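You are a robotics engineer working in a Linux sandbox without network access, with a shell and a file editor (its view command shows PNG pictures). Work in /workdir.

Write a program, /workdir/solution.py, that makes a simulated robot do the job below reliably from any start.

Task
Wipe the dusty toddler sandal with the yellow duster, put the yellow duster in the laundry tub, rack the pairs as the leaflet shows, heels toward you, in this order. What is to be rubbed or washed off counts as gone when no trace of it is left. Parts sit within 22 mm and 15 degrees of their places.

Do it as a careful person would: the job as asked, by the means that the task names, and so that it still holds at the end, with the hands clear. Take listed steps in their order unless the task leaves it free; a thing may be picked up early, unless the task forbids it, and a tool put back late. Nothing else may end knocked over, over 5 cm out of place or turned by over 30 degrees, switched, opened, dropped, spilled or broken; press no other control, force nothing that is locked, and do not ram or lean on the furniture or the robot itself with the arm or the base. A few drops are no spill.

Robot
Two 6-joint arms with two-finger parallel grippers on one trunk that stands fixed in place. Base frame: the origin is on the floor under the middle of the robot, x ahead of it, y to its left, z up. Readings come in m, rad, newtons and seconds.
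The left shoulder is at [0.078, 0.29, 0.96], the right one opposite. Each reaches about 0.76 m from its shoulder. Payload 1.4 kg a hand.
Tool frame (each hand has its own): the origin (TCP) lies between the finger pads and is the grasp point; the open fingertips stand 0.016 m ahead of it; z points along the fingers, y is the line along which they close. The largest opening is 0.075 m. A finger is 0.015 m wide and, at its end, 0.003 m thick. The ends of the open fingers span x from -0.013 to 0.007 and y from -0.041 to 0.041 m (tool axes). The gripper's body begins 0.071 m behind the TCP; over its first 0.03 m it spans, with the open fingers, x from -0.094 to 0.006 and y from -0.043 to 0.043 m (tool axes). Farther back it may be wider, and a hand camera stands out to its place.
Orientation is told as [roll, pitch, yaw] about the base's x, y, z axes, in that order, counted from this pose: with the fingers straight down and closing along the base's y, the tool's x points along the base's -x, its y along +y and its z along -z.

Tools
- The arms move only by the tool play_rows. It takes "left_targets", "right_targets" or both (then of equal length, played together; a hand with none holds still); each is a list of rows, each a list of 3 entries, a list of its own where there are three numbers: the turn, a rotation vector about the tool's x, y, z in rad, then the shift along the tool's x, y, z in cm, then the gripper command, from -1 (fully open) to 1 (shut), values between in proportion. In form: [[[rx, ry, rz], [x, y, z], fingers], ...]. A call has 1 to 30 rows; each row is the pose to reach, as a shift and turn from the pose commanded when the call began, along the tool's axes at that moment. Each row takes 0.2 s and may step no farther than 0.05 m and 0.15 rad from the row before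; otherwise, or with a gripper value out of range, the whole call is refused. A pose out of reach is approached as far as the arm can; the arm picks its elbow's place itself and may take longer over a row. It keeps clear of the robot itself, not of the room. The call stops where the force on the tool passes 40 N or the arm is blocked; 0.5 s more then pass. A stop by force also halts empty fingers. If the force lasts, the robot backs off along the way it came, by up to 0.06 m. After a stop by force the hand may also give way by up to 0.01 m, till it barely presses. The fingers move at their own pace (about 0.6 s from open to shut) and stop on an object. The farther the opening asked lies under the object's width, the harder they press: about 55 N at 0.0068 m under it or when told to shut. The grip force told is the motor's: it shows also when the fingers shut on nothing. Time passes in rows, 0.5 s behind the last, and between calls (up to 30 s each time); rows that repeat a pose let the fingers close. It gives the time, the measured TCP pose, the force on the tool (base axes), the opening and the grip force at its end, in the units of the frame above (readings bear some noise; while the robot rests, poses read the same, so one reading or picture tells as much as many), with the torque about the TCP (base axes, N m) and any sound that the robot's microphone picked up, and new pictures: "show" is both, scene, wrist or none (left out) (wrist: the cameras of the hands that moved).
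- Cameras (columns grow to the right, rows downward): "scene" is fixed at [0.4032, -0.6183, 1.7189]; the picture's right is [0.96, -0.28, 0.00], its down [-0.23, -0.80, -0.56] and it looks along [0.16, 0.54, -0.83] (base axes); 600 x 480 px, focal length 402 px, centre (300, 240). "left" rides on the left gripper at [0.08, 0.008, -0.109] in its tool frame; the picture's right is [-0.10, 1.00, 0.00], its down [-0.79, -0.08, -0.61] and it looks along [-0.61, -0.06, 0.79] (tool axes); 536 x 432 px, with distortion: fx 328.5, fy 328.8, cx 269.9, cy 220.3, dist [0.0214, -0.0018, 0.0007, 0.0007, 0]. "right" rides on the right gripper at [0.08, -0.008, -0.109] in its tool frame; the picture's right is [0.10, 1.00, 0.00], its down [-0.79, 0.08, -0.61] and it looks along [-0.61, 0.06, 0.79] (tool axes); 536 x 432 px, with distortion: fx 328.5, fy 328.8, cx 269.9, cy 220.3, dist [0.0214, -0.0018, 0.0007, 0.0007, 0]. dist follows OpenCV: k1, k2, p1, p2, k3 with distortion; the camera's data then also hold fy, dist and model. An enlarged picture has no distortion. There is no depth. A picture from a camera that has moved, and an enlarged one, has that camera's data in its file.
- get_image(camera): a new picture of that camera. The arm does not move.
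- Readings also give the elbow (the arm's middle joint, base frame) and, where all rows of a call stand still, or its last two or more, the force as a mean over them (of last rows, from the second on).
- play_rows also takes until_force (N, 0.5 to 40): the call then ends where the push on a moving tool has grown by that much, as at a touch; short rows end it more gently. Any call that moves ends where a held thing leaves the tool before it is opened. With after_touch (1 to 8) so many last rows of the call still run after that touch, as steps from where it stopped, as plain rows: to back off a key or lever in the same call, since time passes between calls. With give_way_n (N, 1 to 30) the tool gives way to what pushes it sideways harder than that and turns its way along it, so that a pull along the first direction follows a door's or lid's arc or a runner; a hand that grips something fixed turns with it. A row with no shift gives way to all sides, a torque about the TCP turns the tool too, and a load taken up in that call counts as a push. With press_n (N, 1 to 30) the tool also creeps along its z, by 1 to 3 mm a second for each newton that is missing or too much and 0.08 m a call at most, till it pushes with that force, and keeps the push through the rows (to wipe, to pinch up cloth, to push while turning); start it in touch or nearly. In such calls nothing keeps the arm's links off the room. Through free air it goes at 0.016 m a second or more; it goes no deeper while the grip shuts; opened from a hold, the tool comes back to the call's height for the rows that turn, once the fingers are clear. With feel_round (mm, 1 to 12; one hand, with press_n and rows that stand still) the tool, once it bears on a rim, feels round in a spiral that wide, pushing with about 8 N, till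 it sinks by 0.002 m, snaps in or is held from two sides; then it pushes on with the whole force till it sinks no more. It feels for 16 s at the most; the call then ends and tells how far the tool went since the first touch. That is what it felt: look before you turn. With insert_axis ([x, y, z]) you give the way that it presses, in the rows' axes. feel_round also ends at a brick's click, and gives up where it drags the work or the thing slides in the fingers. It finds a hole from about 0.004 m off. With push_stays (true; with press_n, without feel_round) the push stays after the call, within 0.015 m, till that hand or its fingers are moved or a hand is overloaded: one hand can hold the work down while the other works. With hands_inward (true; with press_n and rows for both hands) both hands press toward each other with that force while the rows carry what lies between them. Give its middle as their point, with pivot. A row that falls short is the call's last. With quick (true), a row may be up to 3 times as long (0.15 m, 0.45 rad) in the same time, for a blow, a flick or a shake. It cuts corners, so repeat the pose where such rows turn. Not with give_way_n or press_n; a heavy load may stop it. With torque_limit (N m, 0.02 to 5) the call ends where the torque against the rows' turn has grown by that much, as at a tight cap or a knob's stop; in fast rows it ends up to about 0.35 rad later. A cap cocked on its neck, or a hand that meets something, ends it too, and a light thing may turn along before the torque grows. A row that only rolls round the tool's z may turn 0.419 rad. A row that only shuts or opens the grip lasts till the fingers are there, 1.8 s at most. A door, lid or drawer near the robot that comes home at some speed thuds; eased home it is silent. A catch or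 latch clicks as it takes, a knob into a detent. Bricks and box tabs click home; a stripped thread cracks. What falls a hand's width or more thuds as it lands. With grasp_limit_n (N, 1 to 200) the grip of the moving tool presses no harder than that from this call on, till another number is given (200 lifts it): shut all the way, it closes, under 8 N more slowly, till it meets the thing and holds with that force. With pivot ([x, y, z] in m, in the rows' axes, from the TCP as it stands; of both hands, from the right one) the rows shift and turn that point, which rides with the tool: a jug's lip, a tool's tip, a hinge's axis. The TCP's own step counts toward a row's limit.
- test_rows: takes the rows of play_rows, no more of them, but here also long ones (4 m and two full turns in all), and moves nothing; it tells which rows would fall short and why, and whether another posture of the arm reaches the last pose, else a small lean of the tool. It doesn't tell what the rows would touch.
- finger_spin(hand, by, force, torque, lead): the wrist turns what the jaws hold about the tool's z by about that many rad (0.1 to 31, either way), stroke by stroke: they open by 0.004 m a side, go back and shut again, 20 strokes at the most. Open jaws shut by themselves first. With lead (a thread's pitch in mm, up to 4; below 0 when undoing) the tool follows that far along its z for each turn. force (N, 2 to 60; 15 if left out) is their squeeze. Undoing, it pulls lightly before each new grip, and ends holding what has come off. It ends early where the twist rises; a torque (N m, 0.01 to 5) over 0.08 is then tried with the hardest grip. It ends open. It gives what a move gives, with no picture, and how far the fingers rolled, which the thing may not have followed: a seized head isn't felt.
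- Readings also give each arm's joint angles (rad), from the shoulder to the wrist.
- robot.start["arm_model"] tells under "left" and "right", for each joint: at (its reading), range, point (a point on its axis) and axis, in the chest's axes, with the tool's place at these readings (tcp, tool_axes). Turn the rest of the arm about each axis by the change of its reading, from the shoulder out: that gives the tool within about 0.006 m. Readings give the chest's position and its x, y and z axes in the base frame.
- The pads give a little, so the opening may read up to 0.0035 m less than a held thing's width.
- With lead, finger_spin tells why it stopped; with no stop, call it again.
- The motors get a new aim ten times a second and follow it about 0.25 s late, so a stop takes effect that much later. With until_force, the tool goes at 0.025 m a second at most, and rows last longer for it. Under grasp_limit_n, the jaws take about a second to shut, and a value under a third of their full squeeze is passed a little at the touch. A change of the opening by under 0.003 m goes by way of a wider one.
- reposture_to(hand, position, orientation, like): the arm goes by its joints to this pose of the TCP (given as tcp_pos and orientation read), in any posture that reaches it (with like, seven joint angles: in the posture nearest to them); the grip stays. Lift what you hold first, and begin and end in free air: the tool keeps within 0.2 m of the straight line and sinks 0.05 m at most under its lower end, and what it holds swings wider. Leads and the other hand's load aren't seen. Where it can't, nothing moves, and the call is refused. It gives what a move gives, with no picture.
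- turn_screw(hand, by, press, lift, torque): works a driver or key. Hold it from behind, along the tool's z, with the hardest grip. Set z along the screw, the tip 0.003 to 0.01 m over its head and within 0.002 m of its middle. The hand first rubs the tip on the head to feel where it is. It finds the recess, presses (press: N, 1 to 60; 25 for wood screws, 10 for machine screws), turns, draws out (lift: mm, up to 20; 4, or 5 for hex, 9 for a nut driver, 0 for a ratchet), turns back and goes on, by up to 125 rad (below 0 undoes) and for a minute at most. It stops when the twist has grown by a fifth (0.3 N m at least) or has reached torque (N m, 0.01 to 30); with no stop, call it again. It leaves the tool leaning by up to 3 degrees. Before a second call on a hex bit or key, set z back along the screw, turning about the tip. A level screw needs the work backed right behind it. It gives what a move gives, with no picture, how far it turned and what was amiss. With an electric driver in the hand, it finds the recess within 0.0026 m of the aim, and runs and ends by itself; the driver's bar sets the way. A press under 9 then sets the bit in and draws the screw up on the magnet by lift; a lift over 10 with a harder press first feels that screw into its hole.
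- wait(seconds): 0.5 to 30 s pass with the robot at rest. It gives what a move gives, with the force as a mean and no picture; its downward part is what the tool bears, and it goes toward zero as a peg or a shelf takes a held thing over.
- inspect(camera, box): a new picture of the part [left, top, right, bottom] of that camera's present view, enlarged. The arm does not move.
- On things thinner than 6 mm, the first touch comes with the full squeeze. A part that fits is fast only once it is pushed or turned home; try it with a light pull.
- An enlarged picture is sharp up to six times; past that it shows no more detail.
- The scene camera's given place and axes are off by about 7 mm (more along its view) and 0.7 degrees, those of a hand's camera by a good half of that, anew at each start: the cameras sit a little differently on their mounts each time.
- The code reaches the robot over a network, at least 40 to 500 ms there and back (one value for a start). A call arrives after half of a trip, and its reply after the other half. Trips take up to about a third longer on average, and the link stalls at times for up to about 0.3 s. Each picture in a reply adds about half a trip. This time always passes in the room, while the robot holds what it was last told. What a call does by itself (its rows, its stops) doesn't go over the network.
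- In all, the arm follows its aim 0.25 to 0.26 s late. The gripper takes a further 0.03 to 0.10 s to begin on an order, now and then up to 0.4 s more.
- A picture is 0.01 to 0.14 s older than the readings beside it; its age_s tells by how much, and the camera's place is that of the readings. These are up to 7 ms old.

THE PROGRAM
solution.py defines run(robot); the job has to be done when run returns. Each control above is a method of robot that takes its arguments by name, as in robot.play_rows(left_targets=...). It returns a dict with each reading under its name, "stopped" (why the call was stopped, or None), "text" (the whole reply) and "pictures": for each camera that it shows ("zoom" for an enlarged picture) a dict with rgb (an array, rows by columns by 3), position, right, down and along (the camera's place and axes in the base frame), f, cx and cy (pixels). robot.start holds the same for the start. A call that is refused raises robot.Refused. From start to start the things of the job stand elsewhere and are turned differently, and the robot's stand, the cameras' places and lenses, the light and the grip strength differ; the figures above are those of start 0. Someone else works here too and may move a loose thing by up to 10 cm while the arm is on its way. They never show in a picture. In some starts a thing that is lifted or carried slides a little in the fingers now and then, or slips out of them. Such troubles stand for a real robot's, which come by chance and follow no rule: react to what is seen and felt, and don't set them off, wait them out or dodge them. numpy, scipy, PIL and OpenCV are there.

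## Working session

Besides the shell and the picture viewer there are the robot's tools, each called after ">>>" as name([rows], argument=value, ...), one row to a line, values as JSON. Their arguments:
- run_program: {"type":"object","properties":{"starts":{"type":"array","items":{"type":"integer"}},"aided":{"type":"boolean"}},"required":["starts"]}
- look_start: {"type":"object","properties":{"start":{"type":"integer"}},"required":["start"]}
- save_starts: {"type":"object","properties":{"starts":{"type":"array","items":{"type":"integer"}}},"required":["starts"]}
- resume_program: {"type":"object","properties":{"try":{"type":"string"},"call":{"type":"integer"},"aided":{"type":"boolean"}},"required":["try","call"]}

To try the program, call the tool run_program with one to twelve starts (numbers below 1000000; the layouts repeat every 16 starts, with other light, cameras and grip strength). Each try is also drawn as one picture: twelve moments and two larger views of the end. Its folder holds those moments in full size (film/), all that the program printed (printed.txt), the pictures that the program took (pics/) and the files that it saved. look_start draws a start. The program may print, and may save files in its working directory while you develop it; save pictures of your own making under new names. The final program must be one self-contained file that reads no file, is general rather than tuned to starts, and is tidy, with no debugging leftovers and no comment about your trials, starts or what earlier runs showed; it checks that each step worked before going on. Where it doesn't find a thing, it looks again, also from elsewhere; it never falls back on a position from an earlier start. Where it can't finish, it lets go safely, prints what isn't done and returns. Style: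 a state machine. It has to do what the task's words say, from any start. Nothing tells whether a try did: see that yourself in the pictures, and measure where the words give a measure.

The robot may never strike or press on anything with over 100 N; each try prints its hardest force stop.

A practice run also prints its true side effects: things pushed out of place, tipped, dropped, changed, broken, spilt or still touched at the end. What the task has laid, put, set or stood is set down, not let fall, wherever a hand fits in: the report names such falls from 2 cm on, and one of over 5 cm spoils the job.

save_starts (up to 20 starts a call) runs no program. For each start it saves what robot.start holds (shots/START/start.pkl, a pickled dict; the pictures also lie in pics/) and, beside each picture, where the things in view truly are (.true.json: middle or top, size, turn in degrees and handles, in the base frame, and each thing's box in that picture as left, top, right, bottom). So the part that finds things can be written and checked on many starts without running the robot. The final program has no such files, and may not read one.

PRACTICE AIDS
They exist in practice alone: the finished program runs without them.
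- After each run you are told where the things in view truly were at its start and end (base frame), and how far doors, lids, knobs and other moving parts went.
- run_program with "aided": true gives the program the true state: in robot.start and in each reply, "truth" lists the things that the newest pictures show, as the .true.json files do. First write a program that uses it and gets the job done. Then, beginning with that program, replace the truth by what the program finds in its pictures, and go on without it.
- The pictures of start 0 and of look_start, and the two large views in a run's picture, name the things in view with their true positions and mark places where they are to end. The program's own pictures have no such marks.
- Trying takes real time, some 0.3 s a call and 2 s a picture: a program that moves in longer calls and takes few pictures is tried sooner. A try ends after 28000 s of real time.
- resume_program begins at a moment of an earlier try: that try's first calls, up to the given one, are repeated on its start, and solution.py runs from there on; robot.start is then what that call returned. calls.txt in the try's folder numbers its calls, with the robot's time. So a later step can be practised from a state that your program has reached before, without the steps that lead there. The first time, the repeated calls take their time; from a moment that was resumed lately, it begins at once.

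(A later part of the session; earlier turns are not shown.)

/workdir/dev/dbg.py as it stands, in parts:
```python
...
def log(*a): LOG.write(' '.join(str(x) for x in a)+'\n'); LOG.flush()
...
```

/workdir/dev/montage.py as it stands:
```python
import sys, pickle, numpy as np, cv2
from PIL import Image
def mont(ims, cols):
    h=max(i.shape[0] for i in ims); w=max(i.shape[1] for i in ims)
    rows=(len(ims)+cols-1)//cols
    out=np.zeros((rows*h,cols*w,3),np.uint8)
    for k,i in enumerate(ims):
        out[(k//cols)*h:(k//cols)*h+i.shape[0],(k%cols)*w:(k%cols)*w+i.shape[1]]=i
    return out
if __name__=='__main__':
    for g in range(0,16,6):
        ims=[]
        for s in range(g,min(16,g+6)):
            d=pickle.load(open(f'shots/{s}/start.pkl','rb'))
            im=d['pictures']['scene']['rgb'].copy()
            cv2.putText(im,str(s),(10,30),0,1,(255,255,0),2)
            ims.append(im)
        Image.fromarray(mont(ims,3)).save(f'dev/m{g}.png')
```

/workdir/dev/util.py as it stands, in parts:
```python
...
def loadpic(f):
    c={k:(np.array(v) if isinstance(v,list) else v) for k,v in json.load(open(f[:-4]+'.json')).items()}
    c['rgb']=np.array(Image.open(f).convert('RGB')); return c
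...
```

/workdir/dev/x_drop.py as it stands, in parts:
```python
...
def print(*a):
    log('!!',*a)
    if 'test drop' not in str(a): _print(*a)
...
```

```bash
cd /workdir && cat src/80_job.py && cat dev/dbg.py dev/build.sh dev/x_drop.py dev/x_skipduster.py
```

```text
# ---------------------------------------------------------------- the job

# The looks that tell a pair apart: the slope of each (degrees), and the lead that settles it by then.
FEET_LOOKS = ((100, 0.07), (80, 0.07), (110, 0.0))


class State(Enum):
    SURVEY = auto()
    CHOOSE = auto()
    SEARCH = auto()
    LOOK_AROUND = auto()
    ALIGN = auto()
    TELL_FEET = auto()
    EXAMINE = auto()
    FETCH_DUSTER = auto()
    CHECK_DUST = auto()
    WIPE = auto()
    HAND_OVER = auto()
    STOW_DUSTER = auto()
    APPROACH = auto()
    PICK = auto()
    PLACE = auto()
    RECOVER = auto()
    GIVE_UP = auto()
    DONE = auto()


class Job:
    """The state machine. Each state is the method of its name, which gives the next state."""

    MOST_STEPS = 500
    MOST_SETBACKS = 25
    MOST_WIPES = 10

    def __init__(self, robot):
        self.robot = robot
        self.scene = Scene(robot)
        self.arms = [Arm(robot, side) for side in SIDES]
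        self.planner = Planner(self.scene, self.arms)
        self.hands = Hands(self.scene, self.planner, self.arms)
        self.move, self.dusty = None, None
        self.wipes, self.clean_looks = 0, 0
        self.stowed, self.reviewed = False, False

    def run(self):
        state, steps, setbacks = State.RECOVER, 0, 0
        while state is not State.DONE:
            steps += 1
            if steps > self.MOST_STEPS or setbacks > self.MOST_SETBACKS:
                state = State.GIVE_UP
            try:
                state = getattr(self, state.name.lower())()
            except (Trouble, self.robot.Refused) as trouble:
                print(f"{state.name}: {trouble}")
                state, setbacks = State.RECOVER, setbacks + 1
        self.report()

    def report(self):
        undone = ["the sandal is not wiped clean"] * (not self.clean) + ["the duster is not in the tub"] * (not self.stowed)
        undone += [f"the {shoe.name} is not at its place" for shoe in self.scene.shoes if not self.scene.near_goal(shoe)]
        print("Not done: " + "; ".join(undone) if undone else "Done.")

    @property
    def clean(self):
        return self.clean_looks >= 2

    @property
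    def wiped(self):
        return self.clean or self.wipes >= self.MOST_WIPES

    @property
    def duster_arm(self):
        return next((arm for arm in self.arms if arm.holds is self.scene.duster), None)

    @property
    def free_arms(self):
        return [arm for arm in self.arms if not arm.holds]

    def lacking(self):
        """The things that the next step needs and whose places are not known."""
        scene = self.scene
        if self.duster_arm:
            needed = [scene.tub if self.wiped else scene.sandal]
        else:
            needed = [scene.tub, *scene.shoes] + [scene.duster] * (not self.stowed)
        return [thing for thing in needed if thing.pose is None]

    def recover(self):
        for arm in self.arms:
            if arm.load:
                arm.grip(arm.load)
                arm.load.held = bool(arm.holds)
            if arm.holds:
                arm.shift(max(TABLE + 0.17 - arm.aim[2], 0) * UP, 0.02)
            else:
                arm.opening, arm.load = max(arm.opening, NARROW_OPENING), None
                self.hands.park(arm)
        return State.SURVEY

    def survey(self):
        scene = self.scene
        scene.survey(self.hands.cover())
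        self.note_duster()
        return State.CHOOSE

    def note_duster(self):
        scene = self.scene
        if self.duster_arm:
            scene.forget_duster()
        elif self.wiped and scene.duster.pose is not None and scene.tub.pose is not None:
            self.stowed = scene.duster_in_tub(0.06 if self.stowed else 0.01)

    def choose(self):
        scene = self.scene
        if self.move and self.move.shoe.held:
            self.move = self.planner.set_down(self.move.shoe, self.move.grasp)
            return State.PLACE
        if self.lacking():
            return State.SEARCH
        scene.mark_ground()
        if any(arm.mount is None for arm in self.arms):
            return State.ALIGN
        if self.duster_arm:
            return State.STOW_DUSTER if self.wiped else State.CHECK_DUST
        if not all(shoe.told for shoe in scene.shoes):
            return State.TELL_FEET
        if any(shoe.doubtful for shoe in scene.shoes):
            return State.EXAMINE
        if not self.stowed:
            return State.FETCH_DUSTER
        for shoe in scene.shoes:
            shoe.passed = scene.racked(shoe)
            if not shoe.passed:
                shoe.reseated += scene.near_goal(shoe)
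                self.move, self.reviewed = self.planner.next_move(shoe), False
                return State.APPROACH
        if not self.reviewed:
            for shoe in scene.shoes:
                shoe.doubtful = self.reviewed = True
            return State.EXAMINE
        for arm in self.arms:
            self.hands.park(arm)
        return State.DONE

    def search(self):
        """Take the arms out of the scene camera's way and search its view."""
        if not all(arm.parked for arm in self.free_arms):
            for arm in self.free_arms:
                self.hands.park(arm)
            self.survey()
        self.scene.search()
        return State.LOOK_AROUND if self.lacking() else State.CHOOSE

    def look_around(self):
        """Search with the hands' cameras, from one end of the table to the other."""
        scene = self.scene
        for side in (-0.45, -0.27, -0.09, 0.09, 0.27, 0.45):
            for ahead in (-0.19, -0.02):
                pose = np.r_[spot((ahead, side, 0.02), scene.rack.pose), 0]
                arms = [arm for arm in self.free_arms if abs(pose[1] - arm.kin.base[1]) < 0.45]
                if not arms:
                    continue
                view = self.hands.look(arms, pose)[0]
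                for shoe in scene.find_shoes([view]):
                    shoe.doubtful = True
                if scene.tub.pose is None:
                    scene.find_tub([view])
                if scene.duster.pose is None:
                    scene.find_duster([view])
                    self.note_duster()
                if not self.lacking():
                    return State.CHOOSE
        raise Trouble("not to be found: " + ", ".join(thing.name for thing in self.lacking()))

    def align(self):
        """Learn where each hand truly is, by a look at the rack and the shoes before it."""
        for arm in self.arms[::-1]:
            if arm.mount is None:
                self.hands.look([arm], np.r_[spot((-0.17, 0.2 * SIDES[arm.side], 0), self.scene.rack.pose), 0])
        return State.CHOOSE

    def nearest(self, shoes):
        active = min(self.free_arms, key=lambda arm: arm.parked)
        return min(shoes, key=lambda shoe: np.linalg.norm(shoe.pose[:3] - active.position))

    def tell_feet(self):
        """Tell left shoes from right ones by how they curve, seen from above, and the dusty sandal from its mate."""
        scene = self.scene
        leftness, dust = dict.fromkeys(scene.shoes, 0.0), {}
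        for slope, clear in FEET_LOOKS:
            untold = [shoe for shoe in scene.shoes if not shoe.told]
            for shoe in sorted(untold, key=lambda shoe: -shoe.pose[1]):
                view = self.hands.look_at(self.free_arms, shoe, slope=deg(slope), keen=4)
                if shoe.pose is None:
                    return State.SURVEY
                leftness[shoe] += scene.leftness(view, shoe)
                if shoe.kind is KINDS["sandal"]:
                    dust[shoe] = np.nansum(scene.dust(view, shoe))
            for left, right in zip(untold[::2], untold[1::2]):
                lead = leftness[left] - leftness[right]
                if abs(lead) >= clear:
                    left.told = right.told = True
                    if left in dust:
                        scene.sandal = left if (dust[left] > dust[right]) == (lead > 0) else right
                    if lead < 0:
                        left.pose, right.pose = right.pose, left.pose
        return State.SURVEY

    def examine(self):
        """Look at the doubtful shoes from nearby, the nearest first."""
        while doubtful := [shoe for shoe in self.scene.shoes if shoe.doubtful]:
            self.hands.look_at(self.free_arms, self.nearest(doubtful))
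        return State.SURVEY

    def fetch_duster(self):
        arm = self.hands.pinch_duster()
        self.hands.stand_by(arm, self.scene.sandal.pose[:3])
        return State.SURVEY

    def check_dust(self):
        """See where the sandal stands now and what dust is left. It is clean once two looks in a row show none."""
        scene, sandal = self.scene, self.scene.sandal
        self.hands.stand_by(self.duster_arm, sandal.pose[:3])
        scene.cover = self.hands.cover()
        view = scene.close_up(sandal.pose)
        fit = locate(view, sandal.shape, sandal.pose, scene.solids(sandal))
        sandal.put(fit.pose if merit(fit) > 1.5 else None)
        if sandal.pose is None:
            return State.SURVEY
        dust = scene.dust(view, sandal)
        log('   dust', dust, merit(fit), fit.share, truth_of(self.robot, sandal, sandal.pose))
        self.dusty = ~(dust < 0.035)
        self.clean_looks = 0 if self.dusty.any() else self.clean_looks + 1
        return State.SURVEY if self.wiped else State.WIPE

    def wipe(self):
        holder, sandal = self.duster_arm, self.scene.sandal
        arm, axes = self.planner.wiping_pose([holder, self.hands.other(holder)], sandal)
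        if arm is not holder:
            return State.HAND_OVER
        rear, front = self.dusty | ~self.dusty.any()
        self.wipes += 1
        self.hands.wipe(arm, axes, sandal, -0.062 if rear else -0.045, -0.026 if front else -0.04)
        return State.CHECK_DUST

    def hand_over(self):
        giver = self.duster_arm
        self.hands.hand_over(giver)
        self.hands.park(giver)
        return State.SURVEY

    def stow_duster(self):
        scene = self.scene
        points = placed(grid(span(0.03, 0.01), span(0.03, 0.01), np.arange(0.025, 0.11, 0.015)), scene.tub.pose)
        extra = 400 * ((points - scene.tub.pose[:3])[:, :2] ** 2).sum(1) + 12 * (points[:, 2] - TABLE)
        arm, position, axes = self.planner.fingertip_pose(self.arms, points, extra, scene.obstacles(), "reach into the tub")
        if arm is not self.duster_arm:
            return State.HAND_OVER
        self.hands.lay_duster(arm, position, axes, scene.tub)
        self.hands.park(arm)
        return State.SURVEY

    def approach(self):
        shoe, grasp = self.move.shoe, self.move.grasp
        before = shoe.pose
        self.hands.look_at([grasp.arm], shoe, slope=deg(115 if grasp.facing else 65))
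        return State.SURVEY if shoe.pose is None or apart(shoe.pose, before) > 0.012 else State.PICK

    def pick(self):
        self.hands.pick(self.move.shoe, self.move.grasp)
        return State.PLACE

    def place(self):
        self.hands.place(*self.move[:3])
        return State.EXAMINE

    def give_up(self):
        """Set down what the hands hold and take them away, as far as that can be done."""
        for arm in self.arms:
            with suppress(Trouble, self.robot.Refused):
                if self.move and arm.holds is self.move.shoe:
                    self.hands.place(*self.planner.set_down(self.move.shoe, self.move.grasp)[:3])
            with suppress(Trouble, self.robot.Refused):
                if arm.holds:
                    self.hands.let_go(arm)
                self.hands.park(arm)
        return State.DONE


def run(robot):
    Job(robot).run()


# ======== development only
import pickle, time, traceback
np.set_printoptions(precision=4, suppress=True, linewidth=200)
LOG=open('log.txt','w')
def log(*a): LOG.write(' '.join(str(x) for x in a)+'\n'); LOG.flush()
def mm(v): return (np.asarray(v)*1000).round().astype(int).tolist()
class Rec:
    def __init__(s,robot): s.r=robot; s.start=robot.start; s.Refused=robot.Refused; s.n=0; s.calls=[]; s.truth=robot.start.get('truth'); s.t=0
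    def __getattr__(s,name):
        def f(**k):
            r=getattr(s.r,name)(**k); s.n+=1; s.t=r.get('time_s',s.t)
            s.calls.append((s.n,name,{a:b for a,b in k.items() if 'targets' not in a},{a:b for a,b in r.items() if a not in('pictures',)}))
            if r.get('truth'): s.truth=r['truth']
            if r.get('stopped'): log('   STOP',s.n,r['stopped'])
            snd=[l for l in r.get('text','').split('\n') if 'sound' in l or 'heard' in l]
            if snd: log('   SOUND',s.n,snd)
            return r
        return f
def kname(shoe): return shoe.name.split()[1]
def tpose(t): return np.array([t['centre'][0],t['centre'][1],t['centre'][2]-t['size'][2]/2,np.radians(t['yaw']+90)])
def truth_of(R,shoe,p):
    T=[t for t in (R.truth or []) if kname(shoe) in t['name'] and 'centre' in t and 'size' in t]
    if not T: return '-'
    t=min(T,key=lambda t:np.linalg.norm(np.array(t['centre'][:2])-p[:2])); q=tpose(t)
    return f"true{mm(q[:3])} {np.degrees(wrap(q[3])):.0f} tilt{t['tilt']} d{mm(p[:2]-q[:2])} {np.degrees(wrap(p[3]-q[3])):.0f}"
SNAP=[]
def snap(job,tag):
    SNAP.append(dict(n=job.robot.n,tag=tag,poses={t.name:None if t.pose is None else t.pose.copy() for t in [job.scene.rack,job.scene.tub,job.scene.duster,job.scene.leaflet]+job.scene.shoes},
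        arms={a.side:dict(faults=a.faults.copy(),doubt=a.doubt.copy(),mount=a.mount,wanted=a.wanted.copy(),ordered=a.ordered.copy(),opening=a.opening) for a in job.arms},ground=job.scene.ground,sway=getattr(job.scene,'sway',None),
        flags={k:v for k,v in job.__dict__.items() if isinstance(v,(int,bool,float))}))
def wrap_method(cls,name,after=None,before=None):
    f=getattr(cls,name)
    def g(self,*a,**k):
        b=before(self,*a,**k) if before else None
        r=f(self,*a,**k)
        if after: after(self,r,b,*a,**k)
        return r
    setattr(cls,name,g)
JOB=[]
for st in State:
    if hasattr(Job,st.name.lower()):
        def before(job,st=st):
            m=job.move; extra=''
            if st.name=='APPROACH': extra=f"{m.shoe.name} {m.grasp.arm.side} tilt{np.degrees(m.grasp.tilt):.0f} st{m.grasp.station} f{m.grasp.facing:.0f} -> {mm(m.target[:3])} {np.degrees(m.target[3]):.0f} cost{m.cost:.2f}"
            log(f"{job.robot.n} t{job.robot.t:.0f} {st.name}",extra); snap(job,st.name)
        wrap_method(Job,st.name.lower(),before=before)
def after_sight(sc,r,b,arm,subject=None,**k):
    fits=r[1]
    log(f"   sight#{sc.robot.n} {arm.side} q{mm(arm.faults[[0,3,4,5]])} w{mm(arm.faults[6:9])} inn{mm(arm.inn)}",' '.join(f"{t.name[0]}{t.name.split()[-1][:2]}:{merit(f):.1f}/{f.share:.1f}" for t,f in fits.items()))
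    if subject: log(f"     {subject.name} moved{mm(fits[subject].pose[:2]-b[:2])} {np.degrees(wrap(fits[subject].pose[3]-b[3])):.0f}",truth_of(sc.robot,subject,fits[subject].pose))
def before_sight(sc,arm,subject=None,**k):
    snap(JOB[0],('sight',arm.side,subject.name if subject else None)); return subject.pose.copy() if subject else None
wrap_method(Scene,'sight',after_sight,before_sight)
wrap_method(Arm,'learn',lambda a,r,b,sway,sp:setattr(a,'inn',sway))
def after_survey(sc,r,b,cover):
    lost=[f"{t.name} {merit(f):.1f}/{f.share:.1f}->{merit(t.last_fit):.1f}/{t.last_fit.share:.1f} {1000*apart(f.pose,t.last_fit.pose):.0f}" for t,d,f in b if t.doubtful and not d]
    if lost: log('   doubt',lost)
wrap_method(Scene,'survey',after_survey,lambda sc,cover:[(t,t.doubtful,t.last_fit) for t in sc.known()])
def after_search(sc,r,b):
    for s in b: log('   found',s.name,None if s.pose is None else truth_of(sc.robot,s,s.pose))
wrap_method(Scene,'search',after_search,lambda sc:sc.missing())
def after_left(sc,r,b,view,shoe):
    e=unplaced(view.eye,shoe.pose); log(f"     leftness {shoe.name} y{shoe.pose[1]:.2f} {100*r:.1f} side{e[1]*1000:.0f} el{np.degrees(np.arctan2(e[2],-e[0])):.0f}",sc.dust(view,shoe) if 'sandal' in shoe.name else '')
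wrap_method(Scene,'leftness',after_left)
wrap_method(Job,'tell_feet',lambda j,r,b:log('   TOLD',[(l.pose[1]>r.pose[1])==(kname(l)=='sandal') for l,r in zip(j.scene.shoes[::2],j.scene.shoes[1::2]) if l.pose is not None and r.pose is not None],j.scene.sandal and j.scene.sandal.name))
def cheat(job,*a):
    if CHEAT:
        for l,r in zip(job.scene.shoes[::2],job.scene.shoes[1::2]):
            if (l.pose[1]>r.pose[1])!=(kname(l)=='sandal'): (l.pose,l.doubtful),(r.pose,r.doubtful)=(r.pose,r.doubtful),(l.pose,l.doubtful); l.last_fit=r.last_fit=None
def before_choose(job):
    if not job.lacking() and not hasattr(job,'cheated'): job.cheated=True; cheat(job)
wrap_method(Job,'choose',before=before_choose)
wrap_method(Arm,'settle',lambda a,r,b,p,*k,**kk:VERBOSE and log(f"   settle {a.side} {mm(b)}->{mm(a.position-p)} calls..{a.robot.n}"),lambda a,p,*k,**kk:a.position-p)
wrap_method(Arm,'grip',lambda a,r,b,o:log(f"   grip#{a.robot.n} {a.side} {o.name} w{a.width:.4f} at{mm(a.position)}"))
wrap_method(Arm,'release',lambda a,r,b,o:log(f"   release#{a.robot.n} {a.side} w{b[0]:.4f} at{mm(b[1])} moved{mm(a.position-b[1])}"),lambda a,o:(a.width,a.position))
wrap_method(Hands,'touch_down',lambda h,r,b,a,z,*k:log(f"   touch {1000*(a.position[2]-z):.0f} free{1000*r:.0f} lag{mm(a.position-a.aim)} calls..{a.robot.n}"))
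CHEAT=False; VERBOSE=True
_print=print
def print(*a): _print(*a); log('!!',*a)
def run(robot):
    R=Rec(robot); t0=time.time(); c0=time.process_time()
    try:
        job=Job(R); JOB.append(job); setup(job); job.run()
    except Exception: _print(traceback.format_exc()[-900:]); log(traceback.format_exc())
    finally:
        log(f'end calls {R.n} sim {R.t:.0f} real {time.time()-t0:.0f} cpu {time.process_time()-c0:.0f} rss {__import__("resource").getrusage(0).ru_maxrss//1024}'); pickle.dump((R.calls,SNAP),open('rec.pkl','wb'))
def setup(job): pass
#!/bin/bash
# build.sh            -> clean program;  build.sh dbg [extra.py] -> with logging
cd /workdir; cat src/*.py > solution.py
if [ "$1" = dbg ]; then cat dev/dbg.py >> solution.py; shift; for f in "$@"; do cat $f >> solution.py; done; fi
python3 -m py_compile solution.py && wc -l solution.py

# deliberate drops during carries (practice only)
RNG=np.random.default_rng(int(time.time()*1000)%100000); ARMED=[False]; DROPS={}
_travel=Hands.travel
def travel(self,arm,position,axes,lowest=0.0,load=NO_BALLS,step=0.04):
    if len(load) and not DROPS.get(arm.load.name) and RNG.random()<0.75:
        _follow=arm.follow
        def follow(postures,step=0.04):
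            if len(postures)!=41: return _follow(postures,step)
            k=RNG.integers(4,38); _play=arm.play
            def play(orders,**o):
                (start,sa),(positions,axes)=arm.kin.pose(arm.ordered),arm.kin.pose(orders)
                turns,shifts=turn_vector(sa.T@axes),100*(positions-start)@sa
                op=float(np.clip(1-2*(arm.width+.014)/FULL_OPENING,-1,1))
                rows=[[b.tolist(),s.tolist(),1.0 if i<len(turns)-2 else op] for i,(b,s) in enumerate(zip(turns,shifts))]
                r=arm.robot.play_rows(**{arm.side+'_targets':rows}); arm.read(r); arm.ordered=orders[-1] if not r['stopped'] else arm.now
            arm.play=play
            try: _follow(postures[:k+3],step)
            finally: del arm.play
            DROPS[arm.load.name]=True; log('   DROP',arm.robot.n,arm.load.name,mm(arm.position))
            arm.opening=min(arm.width+.005,.075); arm.shift(.03*UP,.015); name=arm.load.name; arm.load.held=False; arm.load=None
            raise Trouble('test drop '+name)
        arm.follow=follow
        try: return _travel(self,arm,position,axes,lowest,load,step)
        finally: del arm.follow
    return _travel(self,arm,position,axes,lowest,load,step)
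Hands.travel=travel
Job.MOST_SETBACKS=22
_la=Job.look_around
def look_around(job):
    try: return _la(job)
    except Trouble as t: print(t); return State.DONE
Job.look_around=look_around
def print(*a):
    log('!!',*a)
    if 'test drop' not in str(a): _print(*a)
def tilts(sc,r,b,cover):
    T=[(t['name'],t['tilt'],mm(t['centre'])) for t in sc.robot.truth or [] if t.get('tilt',0)>3 and 'toddler' in t['name']]
    if T: log('   TILT',T)
wrap_method(Scene,'survey',tilts)
def setup(job):
    job.clean_looks=2; job.stowed=True
    job.note_duster=lambda: None
```

```bash
cd /workdir && cat dev/t_rack.py dev/t_rack_sum.py dev/t_truecam.py dev/env.py dev/util.py dev/replay.py dev/v.py; ls runs | tail -20; ls dev
```

```text
import time
sys_argv=__import__('sys').argv[:]; __import__('sys').argv=sys_argv[:1]
exec(open('/workdir/dev/t_truecam.py').read())
TC=pickle.load(open('/workdir/dev/truecam.pkl','rb'))
SPREAD=np.diag([.006]*3+[.008]*3)**2
def find(view):
    xs, ys = np.arange(0.4, 0.95, 0.012), span(0.36, 0.012)
    places = near_colour(view, "wood", grid(xs, ys, [TABLE]).reshape(len(xs), -1, 3), 0.1)
    rough = search(view, RS, places, deg(span(20, 4)), count=1)[0]
    tries=[]
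    for pitch in span(0.024, 0.006):
        sway=np.r_[0,0,0,pitch*view.axes[:,0]]; camera=view.swayed(sway)
        middle=camera.onto(view.project(rough[:3]+RACK_TOP*UP)[0],TABLE+RACK_TOP)-RACK_TOP*UP
        places=middle+grid(span(.012,.004),span(.06,.003),[0])
        for pose in search(camera,RS,places,rough[3]+deg(span(3,1.5)),count=2,apart=.02):
            sw,_,(fit,)=adjust(view,[RS],[pose],[.03],SPREAD,sway)
            tries.append((merit(fit),sw,fit))
    tries.sort(key=lambda t:-t[0])
    return rough,tries
res=[]
for s,(f,true) in sorted(TC.items()):
    if len(sys_argv)>1 and s%2!=int(sys_argv[1]): continue
    v=View(loadpic(f)); t0=time.time(); rough,tries=find(v); m,sw,fit=tries[0]
    c=v.swayed(true); cal=v.swayed(sw); pts=np.array([[.52,.4,.76],[.52,-.4,.76]]); rk=rack_of(s)
    e=cal.onto(c.project(pts)[0],.76)-pts; e0=v.onto(c.project(pts)[0],.76)-pts
    mid=cal.onto(c.project(rk[:3]+.04*UP)[0],.78)
    def px_(t): return v.swayed(t[1]).project(t[2].pose[:3]+.04*UP)[0]
    other=max([t[0] for t in tries if np.linalg.norm(px_(t)-px_(tries[0]))>4],default=0)
    print(s,f'm{m:.2f} lead{m-other:.2f} rackerr',((fit.pose[:2]-mid[:2])*1000).round().astype(int),'err',(e[:,:2]*1000).round().astype(int).tolist(),'was',(e0[:,:2]*1000).round().astype(int).tolist(),f't{time.time()-t0:.1f}',flush=True)
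import re,numpy as np
L=sorted(open('/tmp/r0.txt').readlines()+open('/tmp/r1.txt').readlines(),key=lambda l:int(l.split()[0]))
A=np.array([[float(x) for x in re.findall(r'-?\d+\.?\d*',l)] for l in L])
print(len(A),'err sd',A[:,5:9].std(0).round(1),'diff sd',(A[:,6]-A[:,8]).std().round(1),'was',A[:,9:13].std(0).round(1),(A[:,10]-A[:,12]).std().round(1),'t',A[:,-1].mean())
for l,a in zip(L,A):
    if abs(a[3:5]).max()>4 or abs(a[6]-a[8])>10 or a[2]<.05 or abs(a[5:9]).max()>22: print(l,end='')
UPTO='5'
exec(open('/workdir/dev/env.py').read())
RACK={10:(-.05,-.05),13:(-.05,-.05),14:(-.05,-.05),11:(-.1,-.1)}
def rack_of(s): d=RACK.get(s%16,(0,0)); return np.array([.721+d[0],.05+d[1],.74,0])
SH={(k,f):shoe_shape(KINDS[k],f) for k in KINDS for f in (1,-1)}; RS=rack_shape(); TS=tub_shape()
def layout(s): return json.load(open(f'/workdir/shots/{96+16+s%16}/pics/000_scene.true.json'))['things']
FULL={}
def truth_for(s):
    if s%16 not in FULL: FULL[s%16]=max((json.load(open(f'/workdir/shots/{n}/pics/000_scene.true.json'))['things'] for n in range(100,180) if n%16==s%16),key=len)
    return FULL[s%16]
def true_sway(view,s):
    T=truth_for(s); sh=true_shoes(T)
    shapes=[RS,TS]+[SH[k,f] for k,f,p in sh]; poses=[rack_of(s),true_tub(T)]+[p for k,f,p in sh]
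    spread=np.diag([.008]*3+[.012]*3)**2
    best=None
    sway=rough_sway(view,shapes,poses,spread)
    sway,_,fits=adjust(view,shapes,poses,[1e-4]*len(shapes),spread,sway,reaches=(9,7,5,4,3,3))
    return sway,fits
if __name__=='__main__' and len(sys.argv)>1 and sys.argv[1]=='make':
    out={}
    P={s:f'/workdir/shots/{s}/pics/000_scene.png' for s in range(100,180)}
    for f in glob.glob('/workdir/runs/02[2-6]_*/pics/000_scene.png'): P[int(f.split('start')[1].split('/')[0])]=f
    for s,f in sorted(P.items()):
        v=View(loadpic(f)); sway,fits=true_sway(v,s); out[s]=(f,sway)
        c=v.swayed(sway); pts=np.array([[.52,.4,.76],[.52,-.4,.76]]); e=v.onto(c.project(pts)[0],.76)-pts
        print(s,(sway*1000).round().astype(int),(e[:,:2]*1000).round().astype(int).tolist(),f'rack {fits[0].colour:.2f} {fits[0].edges:.2f} shoes {np.median([merit(f) for f in fits[2:]]):.2f}')
    pickle.dump(out,open('/workdir/dev/truecam.pkl','wb'))
import sys,os; sys.path.insert(0,'/workdir/dev')
from util import *; from data import *
def _load(upto):
    code=''.join(open(f).read() for f in sorted(glob.glob('/workdir/src/*.py')) if os.path.basename(f)<upto)
    open('/tmp/src_all.py','w').write(code); return compile(code,'/tmp/src_all.py','exec')
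exec(_load(globals().get('UPTO','4')))
CAM=pickle.load(open('/workdir/dev/fit.pkl','rb'))[1]
def true_view(pic,s):
    v=View(pic); v.eye=v.eye+CAM[s][:3]; v.axes=v.axes@turn(CAM[s][3:]); return v
def true_shoes(truth):
    T=[t for t in truth if kind(t)]; out=[]
    for t in T:
        mate=[o for o in T if o is not t and kind(o)==kind(t)]
        foot=1 if (not mate or (t['centre'][1]>mate[0]['centre'][1])==(kind(t)=='sandal')) else -1
        out.append((kind(t),foot,tpose(t)))
    return out
def true_rack(d):
    r=np.round((d['rack'][:2]-[.721,.05])/.05)*.05+[.721,.05]; return np.array([r[0],r[1],.74,0])
def true_tub(truth):
    t=[t for t in truth if t['name']=='tub'][0]; return np.array([*t['top'][:2],.74,np.radians(t['yaw']+90)])
NONE=np.zeros((0,3,3))
def outline(im,view,shape,pose,col=(0,255,0),others=NONE):
    u=view.project(placed(shape.points,pose))[0]
    for e in shape.marks(view,pose,others)[2]: poly(im,u[e],col)
    return im
import numpy as np, cv2, pickle, json, glob, sys
from PIL import Image
from scipy.spatial.transform import Rotation as Rot
sys.path.insert(0,'/workdir/dev')
from montage import mont
np.set_printoptions(precision=4, suppress=True, linewidth=200)
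def rv(v): return Rot.from_rotvec(np.asarray(v,float)).as_matrix()
def lg(R): return Rot.from_matrix(R).as_rotvec()
DOWN=np.diag([-1.,1,-1])
def readR(o): return Rot.from_euler('xyz',o).as_matrix()@DOWN
def px(cam,p):
    d=np.array(p)-cam['position']; z=d@cam['along']
    return np.stack([cam['cx']+cam['f']*(d@cam['right'])/z, cam['cy']+cam['f']*(d@cam['down'])/z],-1)
def save(im,name='a'): Image.fromarray(np.clip(im,0,255).astype(np.uint8)).save(f'/workdir/dev/{name}.png')
def gam(im,g=0.6): return (255*(im/255.)**g).astype(np.uint8)
def poly(im,u,c,closed=False,t=1): cv2.polylines(im,[np.round(np.array(u)*16).astype(np.int32)],closed,c,t,cv2.LINE_AA,4)
def loadpic(f):
    c={k:(np.array(v) if isinstance(v,list) else v) for k,v in json.load(open(f[:-4]+'.json')).items()}
    c['rgb']=np.array(Image.open(f).convert('RGB')); return c
def topview(cam,c,yaw,z,L=0.09,W=0.045,res=0.00025):
    ya=np.radians(yaw+90); u=np.array([np.cos(ya),np.sin(ya),0]); v=np.array([-u[1],u[0],0])
    A,B=np.meshgrid(np.arange(L,-L,-res),np.arange(W,-W,-res),indexing='ij')
    P=np.array([c[0],c[1],z])+A[...,None]*u+B[...,None]*v
    m=px(cam,P).astype(np.float32)
    return cv2.remap(cam['rgb'],m[...,0],m[...,1],cv2.INTER_CUBIC)
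def rec(run):
    """calls, snaps, {call number: picture file}"""
    calls,snaps=pickle.load(open(run+'/rec.pkl','rb'))
    files=[f for f in sorted(glob.glob(run+'/pics/*.png'),key=lambda f:int(f.split('/')[-1].split('_')[0])) if not f.split('/')[-1].startswith('000_')]
    ns=[n for n,name,k,_ in calls if name in('inspect','get_image') or k.get('show')]
    if len(ns)!=len(files): print('mismatch',run,len(ns),len(files))
    return calls,snaps,dict(zip(ns,files))
import sys; sys.path.insert(0,'/workdir/dev')
UPTO='9'
exec(open('/workdir/dev/env.py').read())
def log(*a): pass
def mm(v): return (np.asarray(v)*1000).round().astype(int).tolist()
class Fake:
    Refused=ValueError
    def __init__(s,start): s.start=start; s.reply=None
    def play_rows(s,**k): return s.reply
_S={}
def start_of(run):
    s=int(run.split('start')[1])%16
    if s not in _S:
        d=pickle.load(open(f'/workdir/shots/{s}/start.pkl','rb')); _S[s]=d
    return _S[s]
class Replay:
    def __init__(s,run):
        s.run=run; s.calls,s.snaps,s.P=rec(run); s.C={c[0]:c for c in s.calls}
        s.robot=Fake(start_of(run)); s.job=Job(s.robot); s.scene=s.job.scene
        s.things={t.name:t for t in [s.scene.rack,s.scene.tub,s.scene.duster,s.scene.leaflet]+s.scene.shoes}
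        s.arms={a.side:a for a in s.job.arms}
    def load(s,snap):
        for k,p in snap['poses'].items(): s.things[k].put(None if p is None else p.copy())
        for k,a in snap['arms'].items():
            for kk,v in a.items(): setattr(s.arms[k],kk,v)
        s.scene.ground=snap['ground']
        for n in range(snap['n'],0,-1):
            if 'left_tcp_pos' in s.C[n][3]:
                for a in s.arms.values(): a.read(s.C[n][3])
                break
    def sights(s):
        st=None
        for sn in s.snaps:
            if isinstance(sn['tag'],str): st=sn['tag']; continue
            n=sn['n']+1
            if n not in s.P: continue
            s.load(sn); side=sn['tag'][1]
            s.robot.reply=dict(s.C[n][3],pictures={side:loadpic(s.P[n])})
            yield n,st,s.arms[side],s.things.get(sn['tag'][2])
    def truth(s,n,shoe,p):
        T=[t for t in s.C[n][3].get('truth') or [] if shoe.name.split()[1] in t['name'] and 'centre' in t and 'size' in t]
        if not T: return None
        return tpose(min(T,key=lambda t:np.linalg.norm(np.array(t['centre'][:2])-p[:2])))
import sys; sys.path.insert(0,'/workdir/dev')
from util import *
run=sys.argv[1]; c,s,P=rec(run)
ims=[gam(loadpic(P[int(n)])['rgb'],0.7) for n in sys.argv[2:]]
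ims=[cv2.resize(i,(536,432)) for i in ims]
while len(ims)%3: ims.append(ims[0]*0)
save(np.vstack([np.hstack(ims[i:i+3]) for i in range(0,len(ims),3)]))
025_start25
025_start26
025_start27
025_start28
025_start29
025_start31
025_start32
025_start33
026_start27
026_start34
026_start35
026_start36
026_start37
026_start38
026_start39
026_start40
026_start41
026_start42
026_start45
026_start46
a.png
b.png
build.sh
colours.pkl
colours.py
data.py
dbg.py
e1.py
e2.py
e3.py
e4.py
e5.py
e6.py
e7.py
e8.py
ed.py
env.py
feet0.py
final.py
fit.pkl
fit3.pkl
fit3.py
fit3_data.pkl
fit3_data.py
fitshape.py
fitshape2.py
handerr.pkl
hdr.py
joint0.pkl
joint1.pkl
kin.py
lib0.py
m0.png
m12.png
m6.png
montage.py
mounts.pkl
mslip-on.png
mtrainer.png
places.py
replay.py
s1.pkl
s2.pkl
s3.pkl
s4.pkl
shifts.pkl
show.py
slides.py
src_022
t_cover.py
t_dust.py
t_e8.py
t_e8b.py
t_joint.py
t_joint2.py
t_joint3.py
t_joint4.py
t_lead.py
t_mem.py
t_plan.py
t_rack.py
t_rack_sum.py
t_rest.py
t_sights.py
t_survey.py
t_truecam.py
truecam.pkl
util.py
v.py
wipes.py
x_drop.py
x_dusteronly.py
x_feet.py
x_skipduster.py
```

```bash
cd /workdir && ls runs/025_start25; for r in runs/022_* runs/025_*; do echo "$r: slips $(grep -c 'left the fingers' $r/log.txt) wipes $(grep -c ' WIPE' $r/log.txt) picks $(grep -c ' PICK' $r/log.txt) $(grep '   dust' $r/log.txt | sed 's/   dust \(\[[^]]*\]\).*/\1/' | tr -d '\n' | tr -s ' ' | cut -c1-150)"; done; grep -h '!!' runs/022_*/log.txt runs/025_*/log.txt | sed 's/left \|right //g' | sort | uniq -c | sort -rn | head -30
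```

```text
calls.txt
film
film.png
log.txt
pics
printed.txt
rec.pkl
solution.py
runs/022_start16: slips 0 wipes 3 picks 11 [0.4022 0.3658][-0.0206 0.1971][-0.0216 -0.0375][-0.0177 -0.0351]
runs/022_start17: slips 0 wipes 3 picks 13 [0.3643 0.3191][-0.0014 0.1686][-0.0022 0.0063][-0.0023 0.0057]
runs/022_start18: slips 0 wipes 2 picks 19 [0.379 0.3327][ 0.0003 -0.0129][-0.0014 -0.0139]
runs/022_start19: slips 0 wipes 3 picks 12 [0.4964 0.453 ][-0.0143 0.3244][-0.0142 -0.0175][-0.0161 -0.0186]
runs/022_start20: slips 0 wipes 3 picks 0 [0.3631 0.3183][0.0028 0.167 ][ 0.0042 -0.0063][-0.0014 -0.013 ]
runs/022_start21: slips 0 wipes 0 picks 0 
runs/022_start22: slips 0 wipes 3 picks 10 [0.3939 0.3502][-0.0149 0.2254][-0.0129 -0.0104][-0.0104 -0.0081]
runs/022_start23: slips 0 wipes 2 picks 10 [0.3913 0.3515][0.0024 0.0017][0.0007 0.0003]
runs/022_start28: slips 0 wipes 2 picks 16 [0.4838 0.4457][-0.0032 0.0013][-0.0007 0.0074]
runs/022_start29: slips 0 wipes 3 picks 12 [0.4712 0.4402][-0.0057 0.288 ][-0.0069 0.0032][-0.01 -0.0056]
runs/022_start30: slips 0 wipes 3 picks 15 [0.3459 0.3 ][0.1559 0.1913][0.0032 0.0076][0.004 0.008]
runs/022_start31: slips 0 wipes 3 picks 11 [0.4183 0.3632][-0.0143 0.2147][-0.012 -0.0161][-0.0149 -0.0183]
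runs/025_start20: slips 0 wipes 0 picks 0 
runs/025_start21: slips 0 wipes 3 picks 10 [0.4793 0.463 ][-0.0185 0.3021][-0.0193 -0.0019][-0.0143 0.0028]
runs/025_start23: slips 0 wipes 3 picks 11 [0.3926 0.3524][0.2367 0.0039][0.0026 0.0032][0.0032 0.004 ]
runs/025_start24: slips 0 wipes 0 picks 0 
runs/025_start25: slips 0 wipes 3 picks 12 [0.4133 0.3711][-0.0073 0.2162][-0.0074 -0.0044][-0.0065 -0.0024]
runs/025_start26: slips 0 wipes 2 picks 14 [0.3617 0.341 ][0.001 0.0139][0.0001 0.0126]
runs/025_start27: slips 0 wipes 0 picks 0 
runs/025_start28: slips 0 wipes 3 picks 13 [0.4823 0.4447][-0.0046 0.2863][-0.0065 -0.0002][-0.0027 0.0022]
runs/025_start29: slips 0 wipes 3 picks 12 [0.467 0.4356][-0.0088 0.2779][-0.0076 -0.0053][-0.0067 -0.0049]
runs/025_start31: slips 0 wipes 2 picks 10 [0.4154 0.3632][-0.0084 0.0032][-0.0092 0.0029]
runs/025_start32: slips 0 wipes 2 picks 12 [0.4918 0.4447][-0.0108 -0.0132][-0.0115 -0.0117]
runs/025_start33: slips 0 wipes 0 picks 0 
     78 !! FETCH_DUSTER: the duster has moved
     18 !! Done.
      4 !! Not done: the sandal is not wiped clean; the duster is not in the tub; the clog is not at its place; the clog is not at its place; the sandal is not at its place; the sandal is not at its place; the trainer is not at its place; the trainer is not at its place; the slip-on is not at its place; the slip-on is not at its place
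      3 !! PLACE: the hand was stopped: stopped in row 8 (hand): the held thing the tool; the commanded pose is now the measured one
      3 !! PLACE: the hand was stopped: stopped in row 5 (hand): the held thing the tool; the commanded pose is now the measured one
      3 !! PICK: the fingers did not get round the trainer
      2 !! PLACE: the hand was stopped: stopped in row 6 (hand): the held thing the tool; the commanded pose is now the measured one
      2 !! CHOOSE: there is no way to rack the clog
      1 !! RECOVER: the hand was stopped: stopped in row 8 (hand): the held thing the tool; the commanded pose is now the measured one
      1 !! PLACE: the trainer met something on its way down
      1 !! PLACE: the trainer did not come down flat
      1 !! PLACE: the hand was stopped: stopped in row 4 (hand): the held thing the tool; the commanded pose is now the measured one
      1 !! PLACE: the hand was stopped: stopped in row 2 (hand): the held thing the tool; the commanded pose is now the measured one
      1 !! PLACE: the hand was stopped: stopped in row 1 (hand): the held thing the tool; the commanded pose is now the measured one
      1 !! PICK: the slip-on has moved
      1 !! PICK: the clog has moved
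```

```bash
cd /workdir && cat > dev/t_cast.py <<'E'
import sys; sys.path.insert(0,'/workdir/dev')
from util import *
from scipy import ndimage
def tones(rgb):
    r,g,b=np.moveaxis(np.log(cv2.GaussianBlur(rgb.astype(np.float32),(0,0),.7)+12),-1,0)
    return np.stack([r-g,b-g,(r+g+b)/3],-1)[::4,::4].reshape(-1,3)
def old(t):
    g=t[(np.abs(t[:,:2]).max(1)<.15)&(t[:,2]<5.5)]
    return np.median(g[:,:2],0) if len(g)>200 else np.zeros(2)
def mode(t):
    t=t[(t[:,2]<5.5)&(t[:,2]>3.8)]
    H,a,b=np.histogram2d(t[:,0],t[:,1],80,[[-.4,.4]]*2); H=ndimage.gaussian_filter(H,2)
    i,j=np.unravel_index(H.argmax(),H.shape); return np.array([a[i],b[j]])+.005
if __name__=='__main__':
  for cam in ('scene','left','right'):
    A=[]
    for s in range(100,180):
        t=tones(loadpic(f'/workdir/shots/{s}/pics/000_{cam}.png')['rgb']); A.append(np.r_[old(t),mode(t),np.median(t[:,2])])
    A=np.array(A); print(cam,'mean',A.mean(0).round(3),'sd',A.std(0).round(3),'min',A.min(0).round(2),'max',A.max(0).round(2),'diff>.03',(np.abs(A[:,:2]-A[:,2:4]).max(1)>.03).sum())
  for run in ['026_start40','025_start25','026_start42']:
    for cam in ('left','right','zoom'):
        F=sorted(glob.glob(f'/workdir/runs/{run}/pics/*_{cam}.png'))[:40]
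        if not F: continue
        A=np.array([np.r_[old(t),mode(t)] for t in (tones(loadpic(f)['rgb']) for f in F)])
        print(run,cam,len(F),'med',np.median(A,0).round(3),'sd',A.std(0).round(3),'first',A[0].round(3))
E
python3 dev/t_cast.py
```

```text
scene mean [ 0.005  0.011 -0.     0.019  4.626] sd [0.032 0.027 0.033 0.036 0.102] min [-0.05 -0.06 -0.06 -0.06  4.43] max [0.1  0.07 0.1  0.09 4.89] diff>.03 9
left mean [ 0.027 -0.011  0.056 -0.111  4.414] sd [0.024 0.019 0.04  0.082 0.101] min [-0.04 -0.08 -0.03 -0.22  4.14] max [0.09 0.06 0.17 0.08 4.95] diff>.03 55
right mean [ 0.012 -0.006  0.006 -0.007  4.48 ] sd [0.024 0.024 0.028 0.038 0.113] min [-0.08 -0.06 -0.1  -0.24  4.25] max [0.09 0.06 0.09 0.08 4.92] diff>.03 1
026_start40 left 40 med [ 0.004 -0.022  0.005 -0.025] sd [0.003 0.002 0.011 0.026] first [ 0.009 -0.025  0.065 -0.185]
026_start40 right 40 med [ 0.098 -0.     0.175 -0.115] sd [0.031 0.035 0.006 0.011] first [ 0.108 -0.091  0.175 -0.115]
026_start40 zoom 40 med [ 0.023 -0.023  0.025 -0.025] sd [0.003 0.005 0.003 0.006] first [ 0.023 -0.024  0.025 -0.025]
025_start25 left 40 med [ 0.024 -0.007  0.01  -0.005] sd [0.014 0.005 0.017 0.027] first [ 0.029 -0.018  0.065 -0.165]
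025_start25 right 29 med [ 0.03  -0.028  0.025 -0.025] sd [0.017 0.008 0.016 0.022] first [ 0.029 -0.02   0.015 -0.025]
025_start25 zoom 40 med [ 0.051 -0.031  0.05  -0.04 ] sd [0.017 0.01  0.018 0.01 ] first [ 0.052 -0.043  0.055 -0.045]
026_start42 left 1 med [-0.008 -0.023  0.045 -0.165] sd [0. 0. 0. 0.] first [-0.008 -0.023  0.045 -0.165]
026_start42 right 1 med [-0.012  0.002 -0.015  0.005] sd [0. 0. 0. 0.] first [-0.012  0.002 -0.015  0.005]
```

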